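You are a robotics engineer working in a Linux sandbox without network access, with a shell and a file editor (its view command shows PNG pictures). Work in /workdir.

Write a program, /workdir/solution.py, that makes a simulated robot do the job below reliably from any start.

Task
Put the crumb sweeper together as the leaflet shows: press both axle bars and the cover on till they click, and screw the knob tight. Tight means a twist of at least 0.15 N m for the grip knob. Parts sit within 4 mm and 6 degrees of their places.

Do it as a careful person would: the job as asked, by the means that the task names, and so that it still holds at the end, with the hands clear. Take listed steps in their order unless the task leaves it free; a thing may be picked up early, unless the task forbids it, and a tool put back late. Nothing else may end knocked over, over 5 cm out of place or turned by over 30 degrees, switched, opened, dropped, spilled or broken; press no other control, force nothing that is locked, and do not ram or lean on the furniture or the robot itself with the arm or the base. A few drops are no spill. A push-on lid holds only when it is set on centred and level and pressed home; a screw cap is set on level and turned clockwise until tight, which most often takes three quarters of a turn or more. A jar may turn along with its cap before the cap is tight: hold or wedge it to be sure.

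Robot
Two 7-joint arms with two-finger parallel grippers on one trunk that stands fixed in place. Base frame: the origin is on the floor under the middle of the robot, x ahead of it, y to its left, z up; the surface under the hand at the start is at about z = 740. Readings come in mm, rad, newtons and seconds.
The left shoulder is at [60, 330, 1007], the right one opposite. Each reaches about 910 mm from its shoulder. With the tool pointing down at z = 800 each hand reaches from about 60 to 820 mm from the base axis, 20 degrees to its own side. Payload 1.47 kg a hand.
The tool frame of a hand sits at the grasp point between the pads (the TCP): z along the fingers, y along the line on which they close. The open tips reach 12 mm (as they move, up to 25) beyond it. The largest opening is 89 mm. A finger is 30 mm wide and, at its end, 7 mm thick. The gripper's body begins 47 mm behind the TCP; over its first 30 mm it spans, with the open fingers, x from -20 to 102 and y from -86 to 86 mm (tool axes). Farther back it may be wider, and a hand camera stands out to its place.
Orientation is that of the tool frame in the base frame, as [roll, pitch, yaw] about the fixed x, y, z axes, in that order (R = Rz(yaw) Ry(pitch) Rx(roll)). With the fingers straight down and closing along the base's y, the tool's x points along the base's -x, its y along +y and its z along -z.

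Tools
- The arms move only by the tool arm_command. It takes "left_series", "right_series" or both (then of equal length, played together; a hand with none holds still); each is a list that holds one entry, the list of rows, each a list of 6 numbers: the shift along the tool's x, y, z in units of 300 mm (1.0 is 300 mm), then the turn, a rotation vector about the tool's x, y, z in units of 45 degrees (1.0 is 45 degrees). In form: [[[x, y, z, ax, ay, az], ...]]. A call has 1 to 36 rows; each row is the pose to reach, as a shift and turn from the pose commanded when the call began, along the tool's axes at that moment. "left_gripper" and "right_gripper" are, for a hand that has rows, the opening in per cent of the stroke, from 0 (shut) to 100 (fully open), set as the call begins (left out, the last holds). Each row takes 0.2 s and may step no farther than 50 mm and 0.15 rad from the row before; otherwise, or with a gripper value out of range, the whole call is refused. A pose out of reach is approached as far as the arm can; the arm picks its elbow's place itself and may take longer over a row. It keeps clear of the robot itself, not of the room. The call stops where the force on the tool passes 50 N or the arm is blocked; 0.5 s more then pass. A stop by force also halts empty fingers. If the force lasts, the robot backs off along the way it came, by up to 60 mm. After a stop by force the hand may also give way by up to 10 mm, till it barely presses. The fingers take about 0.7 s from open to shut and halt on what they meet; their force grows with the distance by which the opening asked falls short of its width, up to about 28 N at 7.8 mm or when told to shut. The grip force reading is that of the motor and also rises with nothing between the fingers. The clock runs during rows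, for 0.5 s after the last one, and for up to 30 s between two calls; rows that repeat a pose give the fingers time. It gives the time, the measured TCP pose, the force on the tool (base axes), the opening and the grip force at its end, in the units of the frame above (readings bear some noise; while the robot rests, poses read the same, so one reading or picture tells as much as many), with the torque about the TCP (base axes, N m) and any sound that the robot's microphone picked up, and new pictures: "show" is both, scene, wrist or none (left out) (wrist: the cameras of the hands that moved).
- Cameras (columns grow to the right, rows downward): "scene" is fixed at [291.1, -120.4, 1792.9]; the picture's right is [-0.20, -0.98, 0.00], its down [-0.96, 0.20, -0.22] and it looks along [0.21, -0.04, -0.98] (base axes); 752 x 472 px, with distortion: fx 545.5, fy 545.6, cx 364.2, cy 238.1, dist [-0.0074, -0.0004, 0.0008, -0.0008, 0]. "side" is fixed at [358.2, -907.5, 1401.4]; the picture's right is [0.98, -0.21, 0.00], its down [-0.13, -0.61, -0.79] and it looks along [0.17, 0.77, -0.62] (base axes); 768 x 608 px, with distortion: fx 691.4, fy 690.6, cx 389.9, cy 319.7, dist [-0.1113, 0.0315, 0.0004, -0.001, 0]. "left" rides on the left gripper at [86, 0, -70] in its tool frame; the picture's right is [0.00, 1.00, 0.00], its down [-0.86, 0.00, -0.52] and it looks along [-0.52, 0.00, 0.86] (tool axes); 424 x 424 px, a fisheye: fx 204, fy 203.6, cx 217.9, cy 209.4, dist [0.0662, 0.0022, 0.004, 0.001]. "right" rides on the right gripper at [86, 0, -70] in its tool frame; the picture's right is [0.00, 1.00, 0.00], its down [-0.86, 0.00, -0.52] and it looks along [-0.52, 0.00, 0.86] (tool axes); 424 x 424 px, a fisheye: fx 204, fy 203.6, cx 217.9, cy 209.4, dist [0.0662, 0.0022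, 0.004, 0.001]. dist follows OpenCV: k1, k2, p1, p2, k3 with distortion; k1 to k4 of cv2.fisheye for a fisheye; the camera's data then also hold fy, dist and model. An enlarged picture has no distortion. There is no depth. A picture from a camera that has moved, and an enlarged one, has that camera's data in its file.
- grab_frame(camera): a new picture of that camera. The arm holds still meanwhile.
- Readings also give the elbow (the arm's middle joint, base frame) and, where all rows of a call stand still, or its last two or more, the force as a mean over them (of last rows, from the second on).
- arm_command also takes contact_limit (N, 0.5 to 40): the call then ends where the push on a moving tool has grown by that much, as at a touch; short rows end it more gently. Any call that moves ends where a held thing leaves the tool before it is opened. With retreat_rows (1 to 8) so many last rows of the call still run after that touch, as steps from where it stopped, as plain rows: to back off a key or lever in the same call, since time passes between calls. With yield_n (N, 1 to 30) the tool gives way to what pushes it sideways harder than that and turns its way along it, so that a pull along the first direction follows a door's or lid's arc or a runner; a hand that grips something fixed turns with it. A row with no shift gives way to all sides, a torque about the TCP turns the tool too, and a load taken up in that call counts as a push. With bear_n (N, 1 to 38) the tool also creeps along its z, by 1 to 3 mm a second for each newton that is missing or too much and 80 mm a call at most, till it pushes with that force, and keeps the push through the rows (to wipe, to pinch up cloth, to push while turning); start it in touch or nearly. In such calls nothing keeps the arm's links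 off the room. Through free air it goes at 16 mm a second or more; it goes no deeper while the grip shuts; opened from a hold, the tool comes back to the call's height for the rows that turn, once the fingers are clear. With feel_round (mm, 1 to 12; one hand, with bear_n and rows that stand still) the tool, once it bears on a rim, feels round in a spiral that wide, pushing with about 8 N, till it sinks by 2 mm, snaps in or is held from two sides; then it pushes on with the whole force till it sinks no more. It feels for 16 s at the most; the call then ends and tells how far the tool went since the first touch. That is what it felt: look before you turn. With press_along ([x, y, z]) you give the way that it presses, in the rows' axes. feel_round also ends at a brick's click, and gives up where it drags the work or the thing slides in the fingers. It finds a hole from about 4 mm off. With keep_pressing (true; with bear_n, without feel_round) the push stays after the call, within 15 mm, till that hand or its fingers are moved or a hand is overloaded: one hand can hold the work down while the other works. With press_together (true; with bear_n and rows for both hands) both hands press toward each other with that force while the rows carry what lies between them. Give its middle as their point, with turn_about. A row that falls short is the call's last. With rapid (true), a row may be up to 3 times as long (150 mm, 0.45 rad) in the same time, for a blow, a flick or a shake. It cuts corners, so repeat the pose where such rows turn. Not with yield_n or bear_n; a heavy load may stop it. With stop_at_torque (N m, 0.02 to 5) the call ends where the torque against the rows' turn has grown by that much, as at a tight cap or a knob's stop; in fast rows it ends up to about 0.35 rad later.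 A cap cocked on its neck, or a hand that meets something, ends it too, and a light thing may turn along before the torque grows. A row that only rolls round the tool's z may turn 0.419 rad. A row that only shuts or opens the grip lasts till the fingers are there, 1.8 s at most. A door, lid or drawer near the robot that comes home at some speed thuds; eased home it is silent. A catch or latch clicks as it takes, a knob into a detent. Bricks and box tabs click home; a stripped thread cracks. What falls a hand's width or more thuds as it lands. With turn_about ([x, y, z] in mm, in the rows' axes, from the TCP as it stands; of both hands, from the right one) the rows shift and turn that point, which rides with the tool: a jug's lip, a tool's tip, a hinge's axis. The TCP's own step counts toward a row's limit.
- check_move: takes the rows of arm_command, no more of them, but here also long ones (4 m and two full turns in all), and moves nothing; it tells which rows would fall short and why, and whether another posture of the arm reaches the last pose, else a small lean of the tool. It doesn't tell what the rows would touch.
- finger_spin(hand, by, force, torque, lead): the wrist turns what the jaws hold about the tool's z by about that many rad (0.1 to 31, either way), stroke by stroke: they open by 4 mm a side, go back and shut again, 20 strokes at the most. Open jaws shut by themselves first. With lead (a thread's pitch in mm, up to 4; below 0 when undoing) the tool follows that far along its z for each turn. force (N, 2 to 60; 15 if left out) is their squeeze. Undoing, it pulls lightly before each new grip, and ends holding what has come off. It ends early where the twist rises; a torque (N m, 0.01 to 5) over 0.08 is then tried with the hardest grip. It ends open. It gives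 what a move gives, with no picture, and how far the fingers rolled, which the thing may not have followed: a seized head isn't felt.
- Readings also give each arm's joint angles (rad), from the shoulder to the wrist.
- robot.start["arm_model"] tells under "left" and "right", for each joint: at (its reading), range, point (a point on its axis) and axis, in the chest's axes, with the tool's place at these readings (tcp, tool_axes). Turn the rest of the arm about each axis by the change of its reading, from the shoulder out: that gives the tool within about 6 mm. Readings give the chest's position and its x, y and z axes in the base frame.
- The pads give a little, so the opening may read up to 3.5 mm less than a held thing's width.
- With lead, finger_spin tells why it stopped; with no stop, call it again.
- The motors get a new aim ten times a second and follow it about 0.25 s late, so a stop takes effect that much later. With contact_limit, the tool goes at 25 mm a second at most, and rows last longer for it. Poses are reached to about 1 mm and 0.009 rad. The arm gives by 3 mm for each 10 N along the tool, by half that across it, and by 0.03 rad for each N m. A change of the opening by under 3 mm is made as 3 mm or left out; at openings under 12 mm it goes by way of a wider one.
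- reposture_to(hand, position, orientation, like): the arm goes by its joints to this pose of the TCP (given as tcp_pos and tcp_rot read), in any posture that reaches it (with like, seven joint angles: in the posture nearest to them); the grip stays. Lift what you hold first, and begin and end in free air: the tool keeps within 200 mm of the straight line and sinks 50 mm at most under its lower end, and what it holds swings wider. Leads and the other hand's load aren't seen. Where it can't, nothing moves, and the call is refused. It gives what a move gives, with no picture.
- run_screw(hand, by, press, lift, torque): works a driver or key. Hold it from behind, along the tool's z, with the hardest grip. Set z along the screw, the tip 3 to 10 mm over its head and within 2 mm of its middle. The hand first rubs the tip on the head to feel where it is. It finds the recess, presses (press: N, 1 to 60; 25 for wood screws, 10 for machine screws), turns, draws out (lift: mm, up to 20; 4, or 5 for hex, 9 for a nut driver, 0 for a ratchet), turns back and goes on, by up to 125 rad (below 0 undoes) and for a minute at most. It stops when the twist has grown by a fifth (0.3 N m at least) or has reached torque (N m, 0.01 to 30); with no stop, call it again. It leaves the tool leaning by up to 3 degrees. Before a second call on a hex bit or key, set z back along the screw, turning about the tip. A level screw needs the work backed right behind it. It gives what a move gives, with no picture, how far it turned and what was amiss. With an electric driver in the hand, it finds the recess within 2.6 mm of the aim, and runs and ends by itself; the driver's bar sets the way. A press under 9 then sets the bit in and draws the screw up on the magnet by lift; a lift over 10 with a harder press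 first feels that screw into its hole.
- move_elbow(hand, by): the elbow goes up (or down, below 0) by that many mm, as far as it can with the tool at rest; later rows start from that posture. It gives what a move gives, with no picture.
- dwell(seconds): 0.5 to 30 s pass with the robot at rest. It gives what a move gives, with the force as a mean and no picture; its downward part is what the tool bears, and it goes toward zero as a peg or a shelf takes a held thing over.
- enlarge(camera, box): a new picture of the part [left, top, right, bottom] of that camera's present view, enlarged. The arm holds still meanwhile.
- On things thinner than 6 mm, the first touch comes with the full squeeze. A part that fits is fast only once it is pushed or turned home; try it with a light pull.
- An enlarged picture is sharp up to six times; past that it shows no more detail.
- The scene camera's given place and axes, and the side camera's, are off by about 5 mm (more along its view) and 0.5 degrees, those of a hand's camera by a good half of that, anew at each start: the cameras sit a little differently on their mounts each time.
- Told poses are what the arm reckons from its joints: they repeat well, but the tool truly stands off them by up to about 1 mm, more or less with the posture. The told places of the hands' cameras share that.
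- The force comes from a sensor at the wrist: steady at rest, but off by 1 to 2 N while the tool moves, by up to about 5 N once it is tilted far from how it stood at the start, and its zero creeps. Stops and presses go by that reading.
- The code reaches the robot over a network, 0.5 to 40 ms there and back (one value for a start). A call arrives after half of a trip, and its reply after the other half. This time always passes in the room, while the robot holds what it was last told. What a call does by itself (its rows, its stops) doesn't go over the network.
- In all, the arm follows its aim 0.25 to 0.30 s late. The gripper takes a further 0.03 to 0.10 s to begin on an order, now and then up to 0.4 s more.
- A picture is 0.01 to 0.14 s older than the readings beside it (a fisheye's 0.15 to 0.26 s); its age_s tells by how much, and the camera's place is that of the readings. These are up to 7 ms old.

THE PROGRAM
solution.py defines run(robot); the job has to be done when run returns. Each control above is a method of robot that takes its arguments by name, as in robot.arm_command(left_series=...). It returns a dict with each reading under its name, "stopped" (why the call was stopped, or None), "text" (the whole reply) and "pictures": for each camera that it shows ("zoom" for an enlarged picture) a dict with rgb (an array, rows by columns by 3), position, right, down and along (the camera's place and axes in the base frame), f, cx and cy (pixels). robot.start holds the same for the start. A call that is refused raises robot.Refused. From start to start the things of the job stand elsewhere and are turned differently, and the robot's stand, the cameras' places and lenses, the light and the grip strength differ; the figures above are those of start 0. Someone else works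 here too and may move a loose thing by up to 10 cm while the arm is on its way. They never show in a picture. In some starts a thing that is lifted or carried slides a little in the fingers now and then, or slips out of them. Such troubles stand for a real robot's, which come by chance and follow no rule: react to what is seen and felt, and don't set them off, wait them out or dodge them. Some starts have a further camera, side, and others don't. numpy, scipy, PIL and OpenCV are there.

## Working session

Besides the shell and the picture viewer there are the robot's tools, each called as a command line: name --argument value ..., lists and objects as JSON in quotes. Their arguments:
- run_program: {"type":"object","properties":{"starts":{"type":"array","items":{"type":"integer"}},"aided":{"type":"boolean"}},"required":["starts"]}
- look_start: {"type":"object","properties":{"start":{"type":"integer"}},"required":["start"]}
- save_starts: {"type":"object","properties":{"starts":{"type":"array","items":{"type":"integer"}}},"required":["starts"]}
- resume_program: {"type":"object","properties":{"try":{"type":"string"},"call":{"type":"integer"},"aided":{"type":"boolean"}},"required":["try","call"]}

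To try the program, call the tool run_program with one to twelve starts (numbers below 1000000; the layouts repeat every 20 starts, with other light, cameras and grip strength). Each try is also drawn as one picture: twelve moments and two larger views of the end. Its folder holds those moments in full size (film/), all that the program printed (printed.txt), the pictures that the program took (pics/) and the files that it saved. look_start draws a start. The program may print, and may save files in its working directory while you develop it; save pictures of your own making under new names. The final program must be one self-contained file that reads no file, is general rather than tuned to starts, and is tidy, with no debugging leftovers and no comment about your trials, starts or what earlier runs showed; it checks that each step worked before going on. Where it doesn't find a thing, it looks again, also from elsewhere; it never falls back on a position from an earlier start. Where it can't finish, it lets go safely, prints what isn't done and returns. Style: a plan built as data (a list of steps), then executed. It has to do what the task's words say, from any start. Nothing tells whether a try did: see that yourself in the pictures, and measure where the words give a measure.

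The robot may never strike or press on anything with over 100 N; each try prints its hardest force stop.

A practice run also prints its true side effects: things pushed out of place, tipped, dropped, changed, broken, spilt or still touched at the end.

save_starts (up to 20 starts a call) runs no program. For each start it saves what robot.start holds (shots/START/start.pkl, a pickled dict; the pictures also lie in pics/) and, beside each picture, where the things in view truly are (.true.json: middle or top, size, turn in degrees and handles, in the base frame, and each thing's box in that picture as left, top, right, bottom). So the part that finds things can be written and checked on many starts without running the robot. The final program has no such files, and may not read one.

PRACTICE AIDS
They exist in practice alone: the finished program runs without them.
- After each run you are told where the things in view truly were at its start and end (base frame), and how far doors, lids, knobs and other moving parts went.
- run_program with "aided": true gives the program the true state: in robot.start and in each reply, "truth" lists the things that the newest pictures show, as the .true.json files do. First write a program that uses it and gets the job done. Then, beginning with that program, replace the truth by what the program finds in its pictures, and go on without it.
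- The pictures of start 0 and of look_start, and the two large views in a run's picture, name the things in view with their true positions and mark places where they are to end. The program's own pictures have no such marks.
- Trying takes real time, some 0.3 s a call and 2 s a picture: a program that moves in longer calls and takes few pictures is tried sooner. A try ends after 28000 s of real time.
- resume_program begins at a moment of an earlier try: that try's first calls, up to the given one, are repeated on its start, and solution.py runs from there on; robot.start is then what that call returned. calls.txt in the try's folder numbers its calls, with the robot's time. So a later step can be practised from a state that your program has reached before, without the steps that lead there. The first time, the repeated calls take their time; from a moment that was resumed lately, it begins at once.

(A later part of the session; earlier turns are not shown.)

run_program --starts '[155,156,158,159,160,161,162,163,164,165,166,170]'

```text
start 155: the program ran to its end; ended at 522 s after 356 calls; force stops 0; side effects: none; picture: runs/032_start155/film.png
truly, at the start (base frame, mm): sweeper chassis middle [481.0, -105.0, 754.0], turned -91.0 degrees; wheel axle middle [399.0, 52.0, 749.0], turned 26.0 degrees; brush roller middle [658.0, 142.0, 752.0], turned -18.0 degrees; crumb pan middle [604.0, 39.0, 752.0], turned -6.0 degrees; wheel axle middle [555.0, 136.0, 749.0], turned 141.0 degrees; brush roller middle [309.0, 65.0, 752.0], turned -10.0 degrees; crumb pan middle [642.0, -88.0, 752.0], turned -98.0 degrees; brush comb middle [467.0, 178.0, 751.0], turned 159.0 degrees; axle bar middle [399.0, -131.0, 745.0], turned -93.0 degrees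; axle bar middle [331.0, -180.0, 745.0], turned -90.0 degrees; sweeper cover middle [558.0, -360.0, 762.0], turned -25.0 degrees; grip knob middle [637.0, -191.0, 757.0], turned 107.0 degrees; leaflet middle [839.0, -172.0, 873.0], turned -85.0 degrees
truly, at the end (base frame, mm): sweeper chassis middle [487.0, -102.0, 754.0], turned -90.0 degrees; wheel axle middle [487.0, -26.0, 749.0], turned 90.0 degrees; brush roller middle [487.0, -121.0, 752.0], turned -90.0 degrees; crumb pan middle [487.0, -54.0, 755.0], turned 90.0 degrees; wheel axle middle [486.0, -180.0, 749.0], turned 90.0 degrees; brush roller middle [487.0, -84.0, 752.0], turned 90.0 degrees; crumb pan middle [486.0, -152.0, 755.0], turned -90.0 degrees; brush comb middle [486.0, -102.0, 758.0], turned 90.0 degrees; axle bar middle [446.0, -102.0, 765.0], turned -90.0 degrees; axle bar middle [528.0, -102.0, 765.0], turned -90.0 degrees; sweeper cover middle [487.0, -102.0, 778.0], turned -90.0 degrees; grip knob middle [487.0, -102.0, 806.0], turned 153.0 degrees; toothpick pot middle [380.0, 715.0, 770.0], turned -90.0 degrees; white dish middle [585.0, 645.0, 748.0], turned -90.0 degrees; soy sauce cruet middle [420.0, 800.0, 783.0], turned -90.0 degrees; vinegar cruet middle [510.0, 795.0, 783.0], turned -90.0 degrees
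The sweeper is put together and its knob is tight.

start 156: the program ran to its end; ended at 564 s after 375 calls; force stops 0; side effects: none; picture: runs/032_start156/film.png
truly, at the start (base frame, mm): sweeper chassis middle [574.0, 1.0, 754.0], turned 162.0 degrees; wheel axle middle [264.0, -39.0, 749.0], turned 41.0 degrees; brush roller middle [503.0, 110.0, 752.0], turned -86.0 degrees; crumb pan middle [436.0, 294.0, 752.0], turned -113.0 degrees; wheel axle middle [541.0, 323.0, 749.0], turned 28.0 degrees; brush roller middle [657.0, 248.0, 752.0], turned -35.0 degrees; crumb pan middle [400.0, 72.0, 752.0], turned -96.0 degrees; brush comb middle [369.0, 143.0, 751.0], turned -94.0 degrees; axle bar middle [331.0, -20.0, 745.0], turned -90.0 degrees; axle bar middle [392.0, -110.0, 745.0], turned -101.0 degrees; sweeper cover middle [556.0, -221.0, 762.0], turned 139.0 degrees; grip knob middle [358.0, -373.0, 757.0], turned 23.0 degrees; leaflet middle [802.0, -90.0, 873.0], turned -89.0 degrees
truly, at the end (base frame, mm): sweeper chassis middle [583.0, 3.0, 754.0], turned 162.0 degrees; wheel axle middle [509.0, 26.0, 749.0], turned -18.0 degrees; brush roller middle [564.0, 8.0, 752.0], turned 162.0 degrees; crumb pan middle [535.0, 17.0, 755.0], turned 162.0 degrees; wheel axle middle [656.0, -21.0, 749.0], turned -18.0 degrees; brush roller middle [601.0, -3.0, 752.0], turned 163.0 degrees; crumb pan middle [630.0, -12.0, 755.0], turned 162.0 degrees; brush comb middle [582.0, 2.0, 758.0], turned 163.0 degrees; axle bar middle [570.0, -36.0, 765.0], turned -17.0 degrees; axle bar middle [595.0, 42.0, 765.0], turned -18.0 degrees; sweeper cover middle [583.0, 3.0, 778.0], turned 163.0 degrees; grip knob middle [583.0, 3.0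, 806.0], turned 50.0 degrees; white dish middle [535.0, 745.0, 748.0], turned -90.0 degrees; toothpick pot middle [330.0, 815.0, 770.0], turned -90.0 degrees; tasting cup middle [305.0, -840.0, 757.0], turned -90.0 degrees; funnel lid middle [395.0, -850.0, 748.0], turned -90.0 degrees
tighten the grip knob: the sweeper is not where it was
The sweeper is put together and its knob is tight.

start 158: the program ran to its end; ended at 581 s after 392 calls; force stops 0; side effects: none; picture: runs/032_start158/film.png
truly, at the start (base frame, mm): sweeper chassis middle [588.0, -9.0, 754.0], turned 90.0 degrees; wheel axle middle [515.0, 367.0, 749.0], turned -129.0 degrees; brush roller middle [627.0, 151.0, 752.0], turned 69.0 degrees; crumb pan middle [344.0, 191.0, 752.0], turned -25.0 degrees; wheel axle middle [417.0, 270.0, 749.0], turned -90.0 degrees; brush roller middle [627.0, 253.0, 752.0], turned -25.0 degrees; crumb pan middle [402.0, 86.0, 752.0], turned -56.0 degrees; brush comb middle [518.0, 136.0, 751.0], turned -2.0 degrees; axle bar middle [399.0, -101.0, 745.0], turned -91.0 degrees; axle bar middle [317.0, -74.0, 745.0], turned 97.0 degrees; sweeper cover middle [572.0, -242.0, 762.0], turned 10.0 degrees; grip knob middle [487.0, 20.0, 757.0], turned 122.0 degrees
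truly, at the end (base frame, mm): sweeper chassis middle [596.0, -15.0, 754.0], turned 90.0 degrees; sweeper cover middle [596.0, -15.0, 778.0], turned 90.0 degrees; grip knob middle [596.0, -15.0, 806.0], turned 129.0 degrees; tasting cup middle [355.0, -790.0, 757.0], turned -90.0 degrees; funnel lid middle [445.0, -800.0, 748.0], turned -90.0 degrees; filter disc middle [540.0, -805.0, 767.0], turned -90.0 degrees; toothpick pot middle [380.0, 865.0, 770.0], turned -90.0 degrees; tasting cup middle [355.0, -865.0, 757.0], turned -90.0 degrees; white dish middle [585.0, 795.0, 748.0], turned -90.0 degrees
put in the cover: the cover has slipped
The sweeper is put together and its knob is tight.

start 159: the program ran to its end; ended at 577 s after 383 calls; force stops 0; side effects: none; picture: runs/032_start159/film.png
truly, at the start (base frame, mm): sweeper chassis middle [564.0, -151.0, 754.0], turned 90.0 degrees; wheel axle middle [256.0, 107.0, 749.0], turned -1.0 degrees; brush roller middle [603.0, 15.0, 752.0], turned -29.0 degrees; crumb pan middle [694.0, 156.0, 752.0], turned 65.0 degrees; wheel axle middle [515.0, 77.0, 749.0], turned 157.0 degrees; brush roller middle [424.0, 225.0, 752.0], turned 83.0 degrees; crumb pan middle [549.0, 176.0, 752.0], turned 34.0 degrees; brush comb middle [395.0, 91.0, 751.0], turned 161.0 degrees; axle bar middle [318.0, -99.0, 745.0], turned -88.0 degrees; axle bar middle [267.0, -90.0, 745.0], turned -103.0 degrees; sweeper cover middle [413.0, -155.0, 762.0], turned 97.0 degrees; grip knob middle [391.0, -372.0, 757.0], turned -2.0 degrees; leaflet middle [808.0, -110.0, 873.0], turned -93.0 degrees
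truly, at the end (base frame, mm): sweeper chassis middle [572.0, -143.0, 754.0], turned 89.0 degrees; wheel axle middle [574.0, -66.0, 749.0], turned -91.0 degrees; crumb pan middle [571.0, -193.0, 755.0], turned 89.0 degrees; crumb pan middle [572.0, -94.0, 755.0], turned -91.0 degrees; axle bar middle [613.0, -144.0, 765.0], turned -91.0 degrees; axle bar middle [531.0, -142.0, 765.0], turned -91.0 degrees; sweeper cover middle [572.0, -143.0, 778.0], turned 89.0 degrees; grip knob middle [572.0, -143.0, 806.0], turned 3.0 degrees; white dish middle [535.0, 745.0, 748.0], turned -90.0 degrees; toothpick pot middle [330.0, 815.0, 770.0], turned -90.0 degrees; tasting cup middle [305.0, -840.0, 757.0], turned -90.0 degrees; funnel lid middle [395.0, -850.0, 748.0], turned -90.0 degrees; filter disc middle [490.0, -855.0, 767.0], turned -90.0 degrees; soy sauce cruet middle [370.0, 900.0, 783.0], turned -90.0 degrees; vinegar cruet middle [460.0, 895.0, 783.0], turned -90.0 degrees
The sweeper is put together and its knob is tight.

start 160: the program ran to its end; ended at 703 s after 417 calls; force stops 0; side effects: none; picture: runs/032_start160/film.png
truly, at the start (base frame, mm): sweeper chassis middle [493.0, -165.0, 754.0], turned -91.0 degrees; wheel axle middle [690.0, 103.0, 749.0], turned -71.0 degrees; brush roller middle [585.0, -147.0, 752.0], turned 24.0 degrees; crumb pan middle [665.0, -32.0, 752.0], turned 97.0 degrees; wheel axle middle [425.0, 76.0, 749.0], turned 136.0 degrees; brush roller middle [350.0, -64.0, 752.0], turned 148.0 degrees; crumb pan middle [471.0, -18.0, 752.0], turned 61.0 degrees; brush comb middle [436.0, 179.0, 751.0], turned 179.0 degrees; axle bar middle [397.0, -250.0, 745.0], turned -95.0 degrees;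 axle bar middle [673.0, -215.0, 745.0], turned -84.0 degrees; sweeper cover middle [571.0, -444.0, 762.0], turned 131.0 degrees; grip knob middle [332.0, -155.0, 757.0], turned 62.0 degrees
truly, at the end (base frame, mm): sweeper chassis middle [500.0, -160.0, 754.0], turned -91.0 degrees; sweeper cover middle [500.0, -160.0, 778.0], turned 89.0 degrees; grip knob middle [500.0, -160.0, 806.0], turned 0.0 degrees; soy sauce cruet middle [420.0, 750.0, 783.0], turned -90.0 degrees; white dish middle [585.0, 595.0, 748.0], turned -90.0 degrees; vinegar cruet middle [510.0, 745.0, 783.0], turned -90.0 degrees
set on the grip knob: the grip knob has slipped
The sweeper is put together and its knob is tight.

start 161: the program ran to its end; ended at 548 s after 364 calls; force stops 0; side effects: none; picture: runs/032_start161/film.png
truly, at the start (base frame, mm): sweeper chassis middle [415.0, -49.0, 754.0], turned -71.0 degrees; wheel axle middle [458.0, 155.0, 749.0], turned 63.0 degrees; brush roller middle [295.0, 134.0, 752.0], turned -39.0 degrees; crumb pan middle [556.0, 88.0, 752.0], turned 75.0 degrees; wheel axle middle [551.0, -114.0, 749.0], turned 31.0 degrees; brush roller middle [245.0, -43.0, 752.0], turned -4.0 degrees; crumb pan middle [576.0, 221.0, 752.0], turned -24.0 degrees; brush comb middle [342.0, 218.0, 751.0], turned -96.0 degrees; axle bar middle [610.0, -135.0, 745.0], turned 85.0 degrees; axle bar middle [295.0, -39.0, 745.0], turned -95.0 degrees; sweeper cover middle [513.0, -357.0, 762.0], turned -42.0 degrees; grip knob middle [342.0, -320.0, 757.0], turned -69.0 degrees; leaflet middle [787.0, -132.0, 873.0], turned -91.0 degrees
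truly, at the end (base frame, mm): sweeper chassis middle [421.0, -48.0, 754.0], turned -69.0 degrees; wheel axle middle [392.0, 23.0, 749.0], turned 111.0 degrees; brush roller middle [426.0, -66.0, 752.0], turned 111.0 degrees; crumb pan middle [403.0, -3.0, 755.0], turned 111.0 degrees; wheel axle middle [448.0, -120.0, 749.0], turned 111.0 degrees; brush roller middle [414.0, -31.0, 752.0], turned 111.0 degrees; crumb pan middle [438.0, -94.0, 755.0], turned -70.0 degrees; brush comb middle [420.0, -49.0, 758.0], turned -69.0 degrees; axle bar middle [459.0, -33.0, 765.0], turned 111.0 degrees; axle bar middle [382.0, -63.0, 765.0], turned -69.0 degrees; sweeper cover middle [421.0, -48.0, 778.0], turned -69.0 degrees; grip knob middle [421.0, -48.0, 806.0], turned -41.0 degrees; toothpick pot middle [330.0, 765.0, 770.0], turned -90.0 degrees; white dish middle [535.0, 695.0, 748.0], turned -90.0 degrees; soy sauce cruet middle [370.0, 850.0, 783.0], turned -90.0 degrees; vinegar cruet middle [460.0, 845.0, 783.0], turned -90.0 degrees
The sweeper is put together and its knob is tight.

start 162: the program ran to its end; ended at 548 s after 360 calls; force stops 0; side effects: none; picture: runs/032_start162/film.png
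truly, at the start (base frame, mm): sweeper chassis middle [495.0, 13.0, 754.0], turned -88.0 degrees; wheel axle middle [615.0, -41.0, 749.0], turned -54.0 degrees; brush roller middle [349.0, 329.0, 752.0], turned -109.0 degrees; crumb pan middle [632.0, 275.0, 752.0], turned -97.0 degrees; wheel axle middle [353.0, 255.0, 749.0], turned -118.0 degrees; brush roller middle [632.0, 42.0, 752.0], turned 85.0 degrees; crumb pan middle [461.0, 224.0, 752.0], turned -24.0 degrees; brush comb middle [445.0, 320.0, 751.0], turned 159.0 degrees; axle bar middle [289.0, 39.0, 745.0], turned -82.0 degrees; axle bar middle [343.0, 35.0, 745.0], turned -96.0 degrees; sweeper cover middle [498.0, -217.0, 762.0], turned 173.0 degrees; grip knob middle [323.0, -194.0, 757.0], turned -155.0 degrees
truly, at the end (base frame, mm): sweeper chassis middle [500.0, 13.0, 754.0], turned -89.0 degrees; wheel axle middle [501.0, -64.0, 749.0], turned 91.0 degrees; brush roller middle [499.0, 32.0, 752.0], turned -89.0 degrees; crumb pan middle [500.0, -36.0, 755.0], turned -89.0 degrees; wheel axle middle [498.0, 90.0, 749.0], turned -89.0 degrees; brush roller middle [500.0, -6.0, 752.0], turned -89.0 degrees; crumb pan middle [499.0, 62.0, 755.0], turned -88.0 degrees; brush comb middle [499.0, 13.0, 758.0], turned 91.0 degrees; axle bar middle [459.0, 12.0, 765.0], turned -89.0 degrees; axle bar middle [541.0, 14.0, 765.0], turned -89.0 degrees; sweeper cover middle [500.0, 13.0, 778.0], turned 91.0 degrees; grip knob middle [500.0, 13.0, 806.0], turned -146.0 degrees; tasting cup middle [355.0, -790.0, 757.0], turned -90.0 degrees; funnel lid middle [445.0, -800.0, 748.0], turned -90.0 degrees; filter disc middle [540.0, -805.0, 767.0], turned -90.0 degrees; toothpick pot middle [380.0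, 865.0, 770.0], turned -90.0 degrees
The sweeper is put together and its knob is tight.

start 163: the program ran to its end; ended at 572 s after 377 calls; force stops 0; side effects: none; picture: runs/032_start163/film.png
truly, at the start (base frame, mm): sweeper chassis middle [529.0, -31.0, 754.0], turned -23.0 degrees; wheel axle middle [444.0, 115.0, 749.0], turned -111.0 degrees; brush roller middle [406.0, 213.0, 752.0], turned 38.0 degrees; crumb pan middle [701.0, 230.0, 752.0], turned 83.0 degrees; wheel axle middle [553.0, 301.0, 749.0], turned 178.0 degrees; brush roller middle [733.0, 64.0, 752.0], turned -15.0 degrees; crumb pan middle [706.0, -66.0, 752.0], turned -164.0 degrees; brush comb middle [672.0, 73.0, 751.0], turned -168.0 degrees; axle bar middle [373.0, -215.0, 745.0], turned 91.0 degrees; axle bar middle [335.0, 85.0, 745.0], turned 96.0 degrees; sweeper cover middle [553.0, -376.0, 762.0], turned 69.0 degrees; grip knob middle [595.0, -194.0, 757.0], turned 94.0 degrees
truly, at the end (base frame, mm): sweeper chassis middle [536.0, -28.0, 754.0], turned -26.0 degrees; wheel axle middle [466.0, 5.0, 749.0], turned 154.0 degrees; brush roller middle [519.0, -20.0, 752.0], turned -26.0 degrees; crumb pan middle [491.0, -7.0, 755.0], turned -26.0 degrees; wheel axle middle [606.0, -62.0, 749.0], turned 154.0 degrees; brush roller middle [553.0, -37.0, 752.0], turned -26.0 degrees; crumb pan middle [581.0, -50.0, 755.0], turned 153.0 degrees; brush comb middle [536.0, -29.0, 758.0], turned 154.0 degrees; axle bar middle [554.0, 9.0, 765.0], turned -26.0 degrees; axle bar middle [518.0, -65.0, 765.0], turned -26.0 degrees; sweeper cover middle [536.0, -28.0, 778.0], turned 154.0 degrees; grip knob middle [536.0, -28.0, 806.0], turned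 117.0 degrees; tasting cup middle [405.0, -840.0, 757.0], turned -90.0 degrees; white dish middle [635.0, 745.0, 748.0], turned -90.0 degrees
The sweeper is put together and its knob is tight.

start 164: the program ran to its end; ended at 627 s after 408 calls; force stops 0; side effects: none; picture: runs/032_start164/film.png
truly, at the start (base frame, mm): sweeper chassis middle [506.0, -28.0, 754.0], turned -111.0 degrees; wheel axle middle [482.0, 149.0, 749.0], turned -10.0 degrees; brush roller middle [370.0, -216.0, 752.0], turned 159.0 degrees; crumb pan middle [695.0, 201.0, 752.0], turned 34.0 degrees; wheel axle middle [385.0, 252.0, 749.0], turned -20.0 degrees; brush roller middle [557.0, 235.0, 752.0], turned 84.0 degrees; crumb pan middle [625.0, 126.0, 752.0], turned -17.0 degrees; brush comb middle [507.0, 356.0, 751.0], turned 50.0 degrees; axle bar middle [346.0, 13.0, 745.0], turned 93.0 degrees; axle bar middle [394.0, -20.0, 745.0], turned -81.0 degrees; sweeper cover middle [495.0, -358.0, 762.0], turned 102.0 degrees; grip knob middle [637.0, -87.0, 757.0], turned 135.0 degrees
truly, at the end (base frame, mm): sweeper chassis middle [516.0, -28.0, 754.0], turned -114.0 degrees; wheel axle middle [548.0, 42.0, 749.0], turned -114.0 degrees; brush roller middle [524.0, -11.0, 752.0], turned 66.0 degrees; crumb pan middle [496.0, -73.0, 755.0], turned 67.0 degrees; wheel axle middle [485.0, -98.0, 749.0], turned -114.0 degrees; brush roller middle [508.0, -45.0, 752.0], turned 66.0 degrees; crumb pan middle [536.0, 17.0, 755.0], turned 66.0 degrees; brush comb middle [516.0, -28.0, 758.0], turned 66.0 degrees; axle bar middle [554.0, -44.0, 765.0], turned 66.0 degrees; axle bar middle [479.0, -11.0, 765.0], turned -114.0 degrees; sweeper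 cover middle [516.0, -28.0, 778.0], turned 66.0 degrees; grip knob middle [516.0, -28.0, 806.0], turned 113.0 degrees; toothpick pot middle [430.0, 815.0, 770.0], turned -90.0 degrees; tasting cup middle [405.0, -840.0, 757.0], turned -90.0 degrees; white dish middle [635.0, 745.0, 748.0], turned -90.0 degrees; funnel lid middle [495.0, -850.0, 748.0], turned -90.0 degrees
put in the wheel axle: the wheel axle has slipped
put in the crumb pan: the crumb pan has slipped
The sweeper is put together and its knob is tight.

start 165: the program ran to its end; ended at 540 s after 358 calls; force stops 0; side effects: none; picture: runs/032_start165/film.png
truly, at the start (base frame, mm): sweeper chassis middle [540.0, -150.0, 754.0], turned -90.0 degrees; wheel axle middle [425.0, -53.0, 749.0], turned -162.0 degrees; brush roller middle [412.0, -196.0, 752.0], turned -28.0 degrees; crumb pan middle [662.0, 58.0, 752.0], turned 103.0 degrees; wheel axle middle [616.0, 157.0, 749.0], turned -86.0 degrees; brush roller middle [368.0, 63.0, 752.0], turned 67.0 degrees; crumb pan middle [590.0, 36.0, 752.0], turned 6.0 degrees; brush comb middle [410.0, 176.0, 751.0], turned -127.0 degrees; axle bar middle [654.0, -145.0, 745.0], turned -108.0 degrees; axle bar middle [499.0, 77.0, 745.0], turned 102.0 degrees; sweeper cover middle [658.0, -438.0, 762.0], turned -92.0 degrees; grip knob middle [553.0, -412.0, 757.0], turned -174.0 degrees
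truly, at the end (base frame, mm): sweeper chassis middle [548.0, -147.0, 754.0], turned -89.0 degrees; wheel axle middle [549.0, -224.0, 749.0], turned 91.0 degrees; brush roller middle [548.0, -128.0, 752.0], turned -89.0 degrees; crumb pan middle [549.0, -197.0, 755.0], turned 91.0 degrees; wheel axle middle [548.0, -70.0, 749.0], turned -89.0 degrees; brush roller middle [548.0, -167.0, 752.0], turned 91.0 degrees; crumb pan middle [547.0, -99.0, 755.0], turned -89.0 degrees; brush comb middle [548.0, -147.0, 758.0], turned 91.0 degrees; axle bar middle [507.0, -148.0, 765.0], turned -89.0 degrees; axle bar middle [589.0, -147.0, 765.0], turned 91.0 degrees; sweeper cover middle [548.0, -147.0, 778.0], turned -89.0 degrees; grip knob middle [548.0, -147.0, 806.0], turned -169.0 degrees; white dish middle [635.0, 645.0, 748.0], turned -90.0 degrees
The sweeper is put together and its knob is tight.

start 166: the program ran to its end; ended at 570 s after 370 calls; force stops 0; side effects: none; picture: runs/032_start166/film.png
truly, at the start (base frame, mm): sweeper chassis middle [381.0, -76.0, 754.0], turned 112.0 degrees; wheel axle middle [270.0, 214.0, 749.0], turned -67.0 degrees; brush roller middle [346.0, 143.0, 752.0], turned 88.0 degrees; crumb pan middle [628.0, -26.0, 752.0], turned 26.0 degrees; wheel axle middle [462.0, 139.0, 749.0], turned 82.0 degrees; brush roller middle [525.0, 37.0, 752.0], turned 137.0 degrees; crumb pan middle [431.0, 187.0, 752.0], turned -92.0 degrees; brush comb middle [456.0, 345.0, 751.0], turned 63.0 degrees; axle bar middle [368.0, 78.0, 745.0], turned -168.0 degrees; axle bar middle [275.0, -178.0, 745.0], turned -92.0 degrees; sweeper cover middle [538.0, -361.0, 762.0], turned 46.0 degrees; grip knob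 middle [387.0, -377.0, 757.0], turned -105.0 degrees; leaflet middle [789.0, -114.0, 873.0], turned -89.0 degrees
truly, at the end (base frame, mm): sweeper chassis middle [386.0, -76.0, 754.0], turned 114.0 degrees; wheel axle middle [354.0, -6.0, 749.0], turned -66.0 degrees; brush roller middle [393.0, -94.0, 752.0], turned 115.0 degrees; crumb pan middle [406.0, -122.0, 755.0], turned 114.0 degrees; wheel axle middle [417.0, -146.0, 749.0], turned 114.0 degrees; brush roller middle [378.0, -58.0, 752.0], turned 114.0 degrees; crumb pan middle [366.0, -31.0, 755.0], turned -65.0 degrees; brush comb middle [386.0, -76.0, 758.0], turned 114.0 degrees; axle bar middle [423.0, -59.0, 765.0], turned 114.0 degrees; axle bar middle [348.0, -93.0, 765.0], turned -66.0 degrees; sweeper cover middle [386.0, -76.0, 778.0], turned 114.0 degrees; grip knob middle [386.0, -76.0, 806.0], turned -79.0 degrees; white dish middle [535.0, 745.0, 748.0], turned -90.0 degrees; toothpick pot middle [330.0, 815.0, 770.0], turned -90.0 degrees; tasting cup middle [305.0, -840.0, 757.0], turned -90.0 degrees; funnel lid middle [395.0, -850.0, 748.0], turned -90.0 degrees
The sweeper is put together and its knob is tight.

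start 170: the program ran to its end; ended at 651 s after 402 calls; force stops 0; side effects: none; picture: runs/032_start170/film.png
truly, at the start (base frame, mm): sweeper chassis middle [697.0, -101.0, 754.0], turned 92.0 degrees; wheel axle middle [512.0, -196.0, 749.0], turned -13.0 degrees; brush roller middle [764.0, 57.0, 752.0], turned -130.0 degrees; crumb pan middle [611.0, 196.0, 752.0], turned 15.0 degrees; wheel axle middle [634.0, 86.0, 749.0], turned -118.0 degrees; brush roller middle [490.0, 98.0, 752.0], turned -164.0 degrees; crumb pan middle [744.0, 182.0, 752.0], turned -139.0 degrees; brush comb middle [421.0, 156.0, 751.0], turned 24.0 degrees; axle bar middle [475.0, -6.0, 745.0], turned 158.0 degrees; axle bar middle [398.0, -207.0, 745.0], turned -79.0 degrees; sweeper cover middle [647.0, -381.0, 762.0], turned -82.0 degrees; grip knob middle [496.0, -303.0, 757.0], turned -57.0 degrees
truly, at the end (base frame, mm): sweeper chassis middle [705.0, -100.0, 754.0], turned 91.0 degrees; wheel axle middle [703.0, -23.0, 749.0], turned -89.0 degrees; brush roller middle [705.0, -119.0, 752.0], turned -89.0 degrees; crumb pan middle [704.0, -50.0, 755.0], turned 91.0 degrees; wheel axle middle [706.0, -176.0, 749.0], turned -89.0 degrees; brush roller middle [705.0, -80.0, 752.0], turned 91.0 degrees; crumb pan middle [705.0, -149.0, 755.0], turned -89.0 degrees; brush comb middle [704.0, -100.0, 758.0], turned -89.0 degrees; axle bar middle [664.0, -100.0, 765.0], turned -89.0 degrees; axle bar middle [746.0, -99.0, 765.0], turned -89.0 degrees; sweeper cover middle [705.0, -100.0, 778.0], turned -89.0 degrees; grip knob middle [705.0, -100.0, 806.0], turned -51.0 degrees; toothpick pot middle [480.0, 765.0, 770.0], turned -90.0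 degrees; soy sauce cruet middle [520.0, 850.0, 783.0], turned -90.0 degrees; white dish middle [685.0, 695.0, 748.0], turned -90.0 degrees
The sweeper is put together and its knob is tight.
```

```bash
cd /workdir; ls runs | tail -15; cmp solution.py final_v5.py && echo same; wc -l solution.py
```

```text
029_start154
030_start7
031_start148
032_start155
032_start156
032_start158
032_start159
032_start160
032_start161
032_start162
032_start163
032_start164
032_start165
032_start166
032_start170
same
1682 solution.py
```

View /workdir/runs/032_start160/film.png

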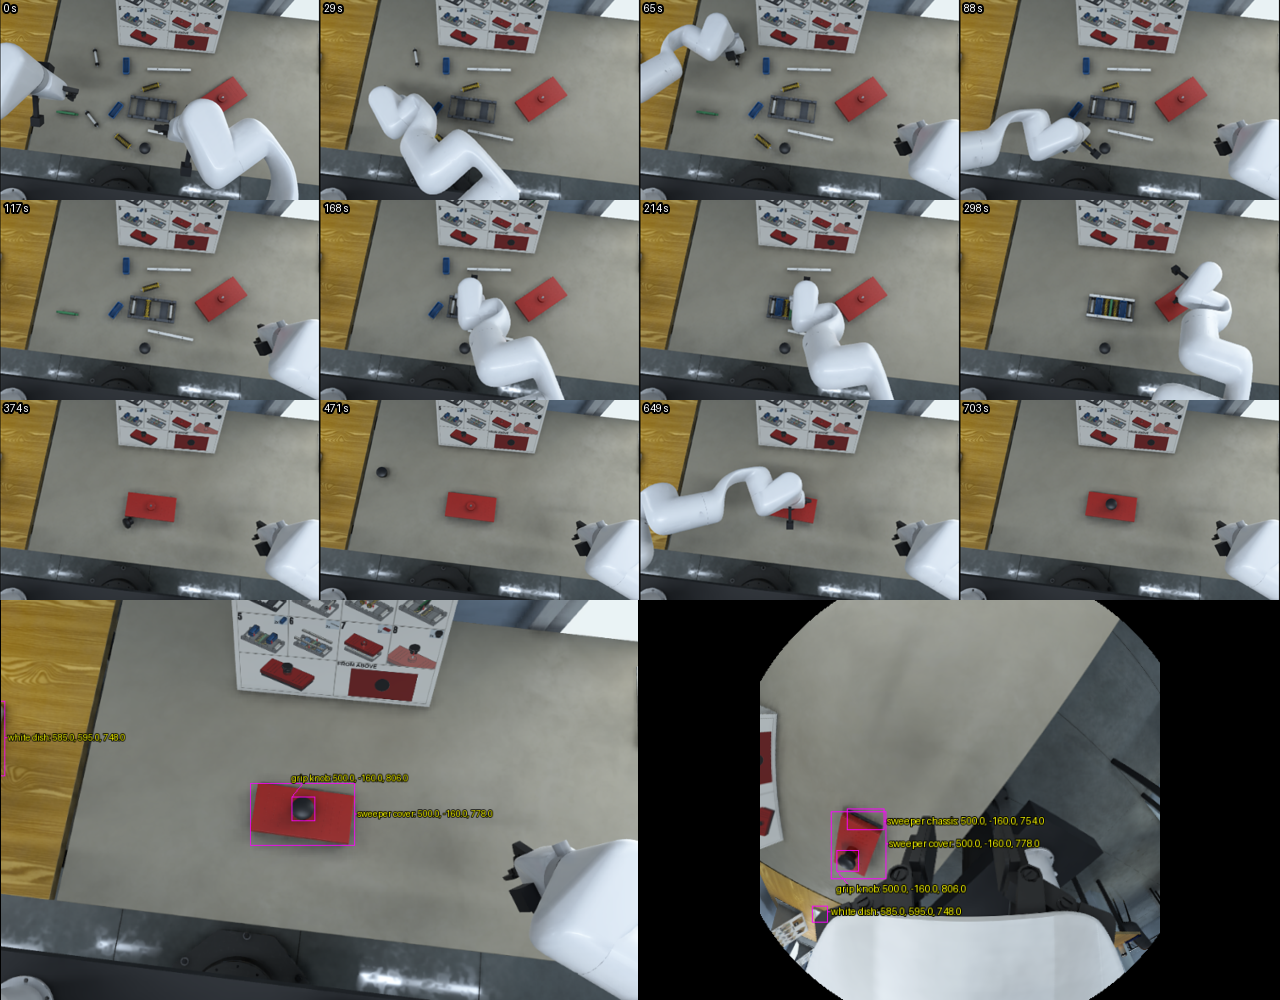

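View /workdir/runs/032_start156/film.png

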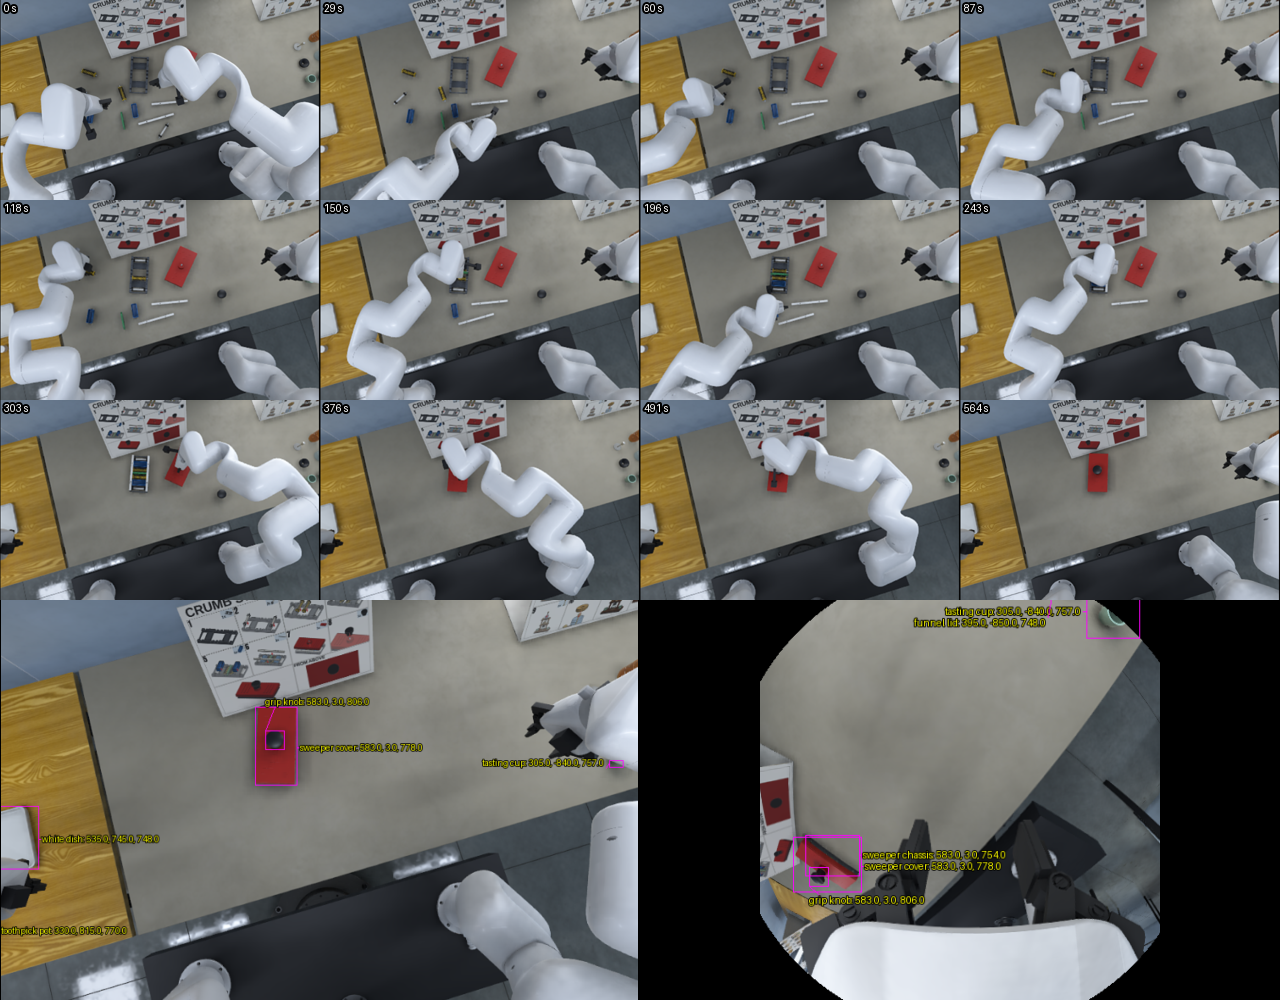

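View /workdir/runs/032_start158/film.png

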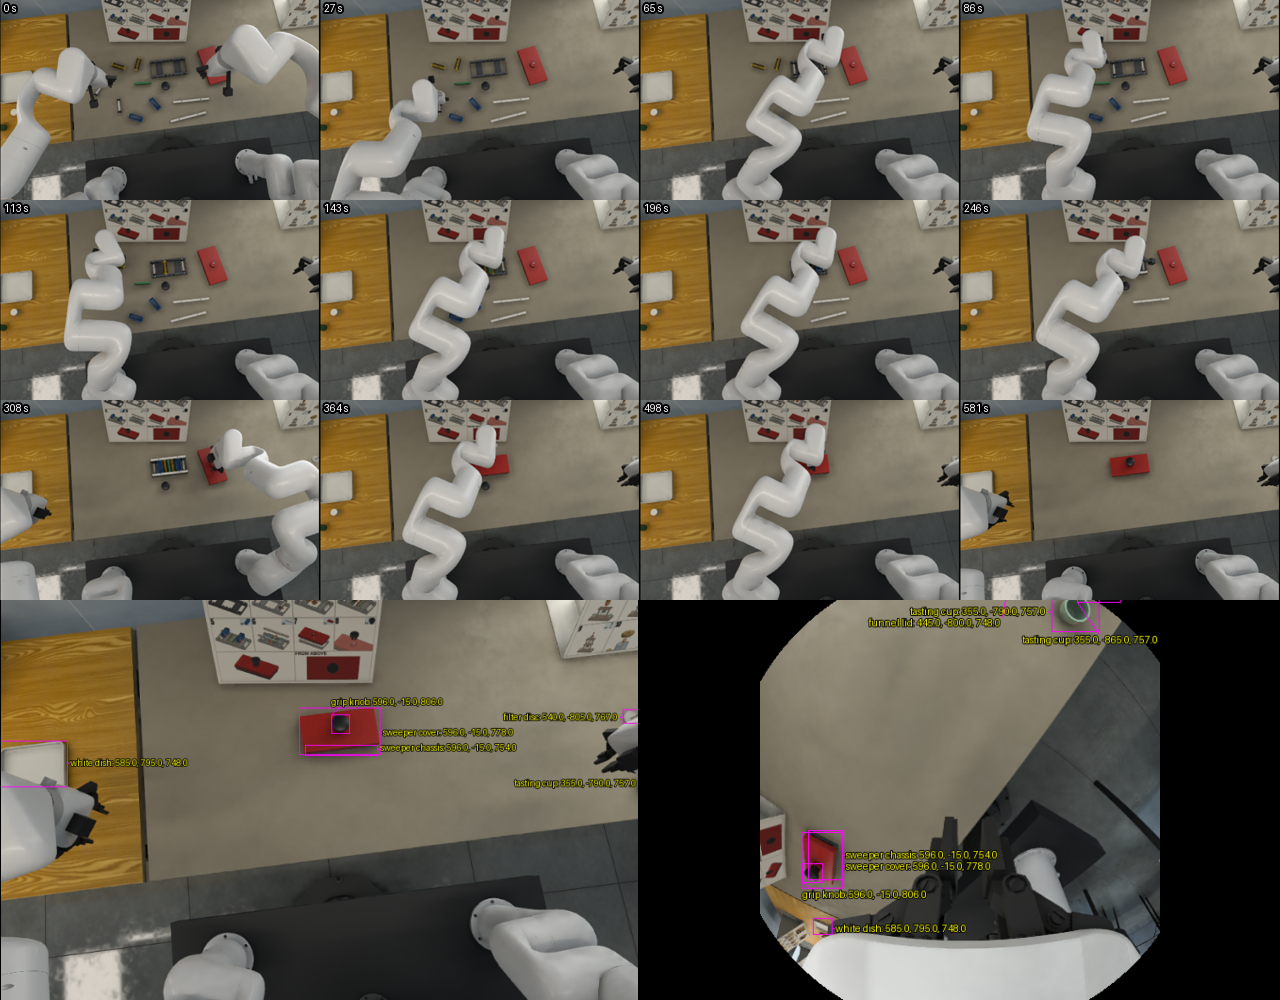

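View /workdir/runs/032_start164/film.png

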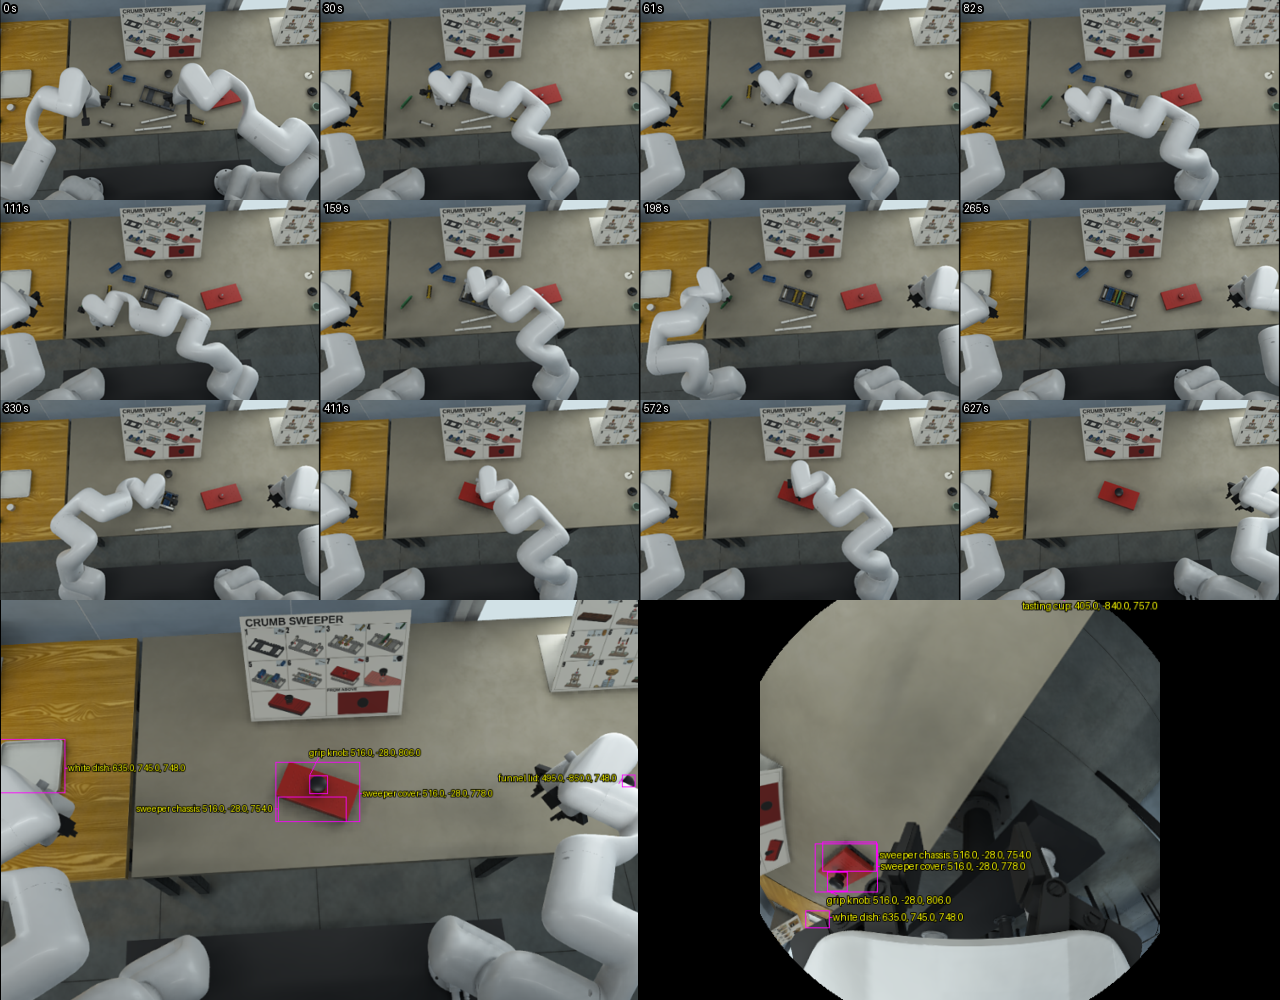

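```bash
cd /workdir; for s in 156 158 160 164; do echo == $s; cat runs/032_start$s/printed.txt; done; ls runs/032_start156
```

```text
== 156
tighten the grip knob: the sweeper is not where it was
The sweeper is put together and its knob is tight.
== 158
put in the cover: the cover has slipped
The sweeper is put together and its knob is tight.
== 160
set on the grip knob: the grip knob has slipped
The sweeper is put together and its knob is tight.
== 164
put in the wheel axle: the wheel axle has slipped
put in the crumb pan: the crumb pan has slipped
The sweeper is put together and its knob is tight.
calls.txt
film
film.png
pics
printed.txt
solution.py
```

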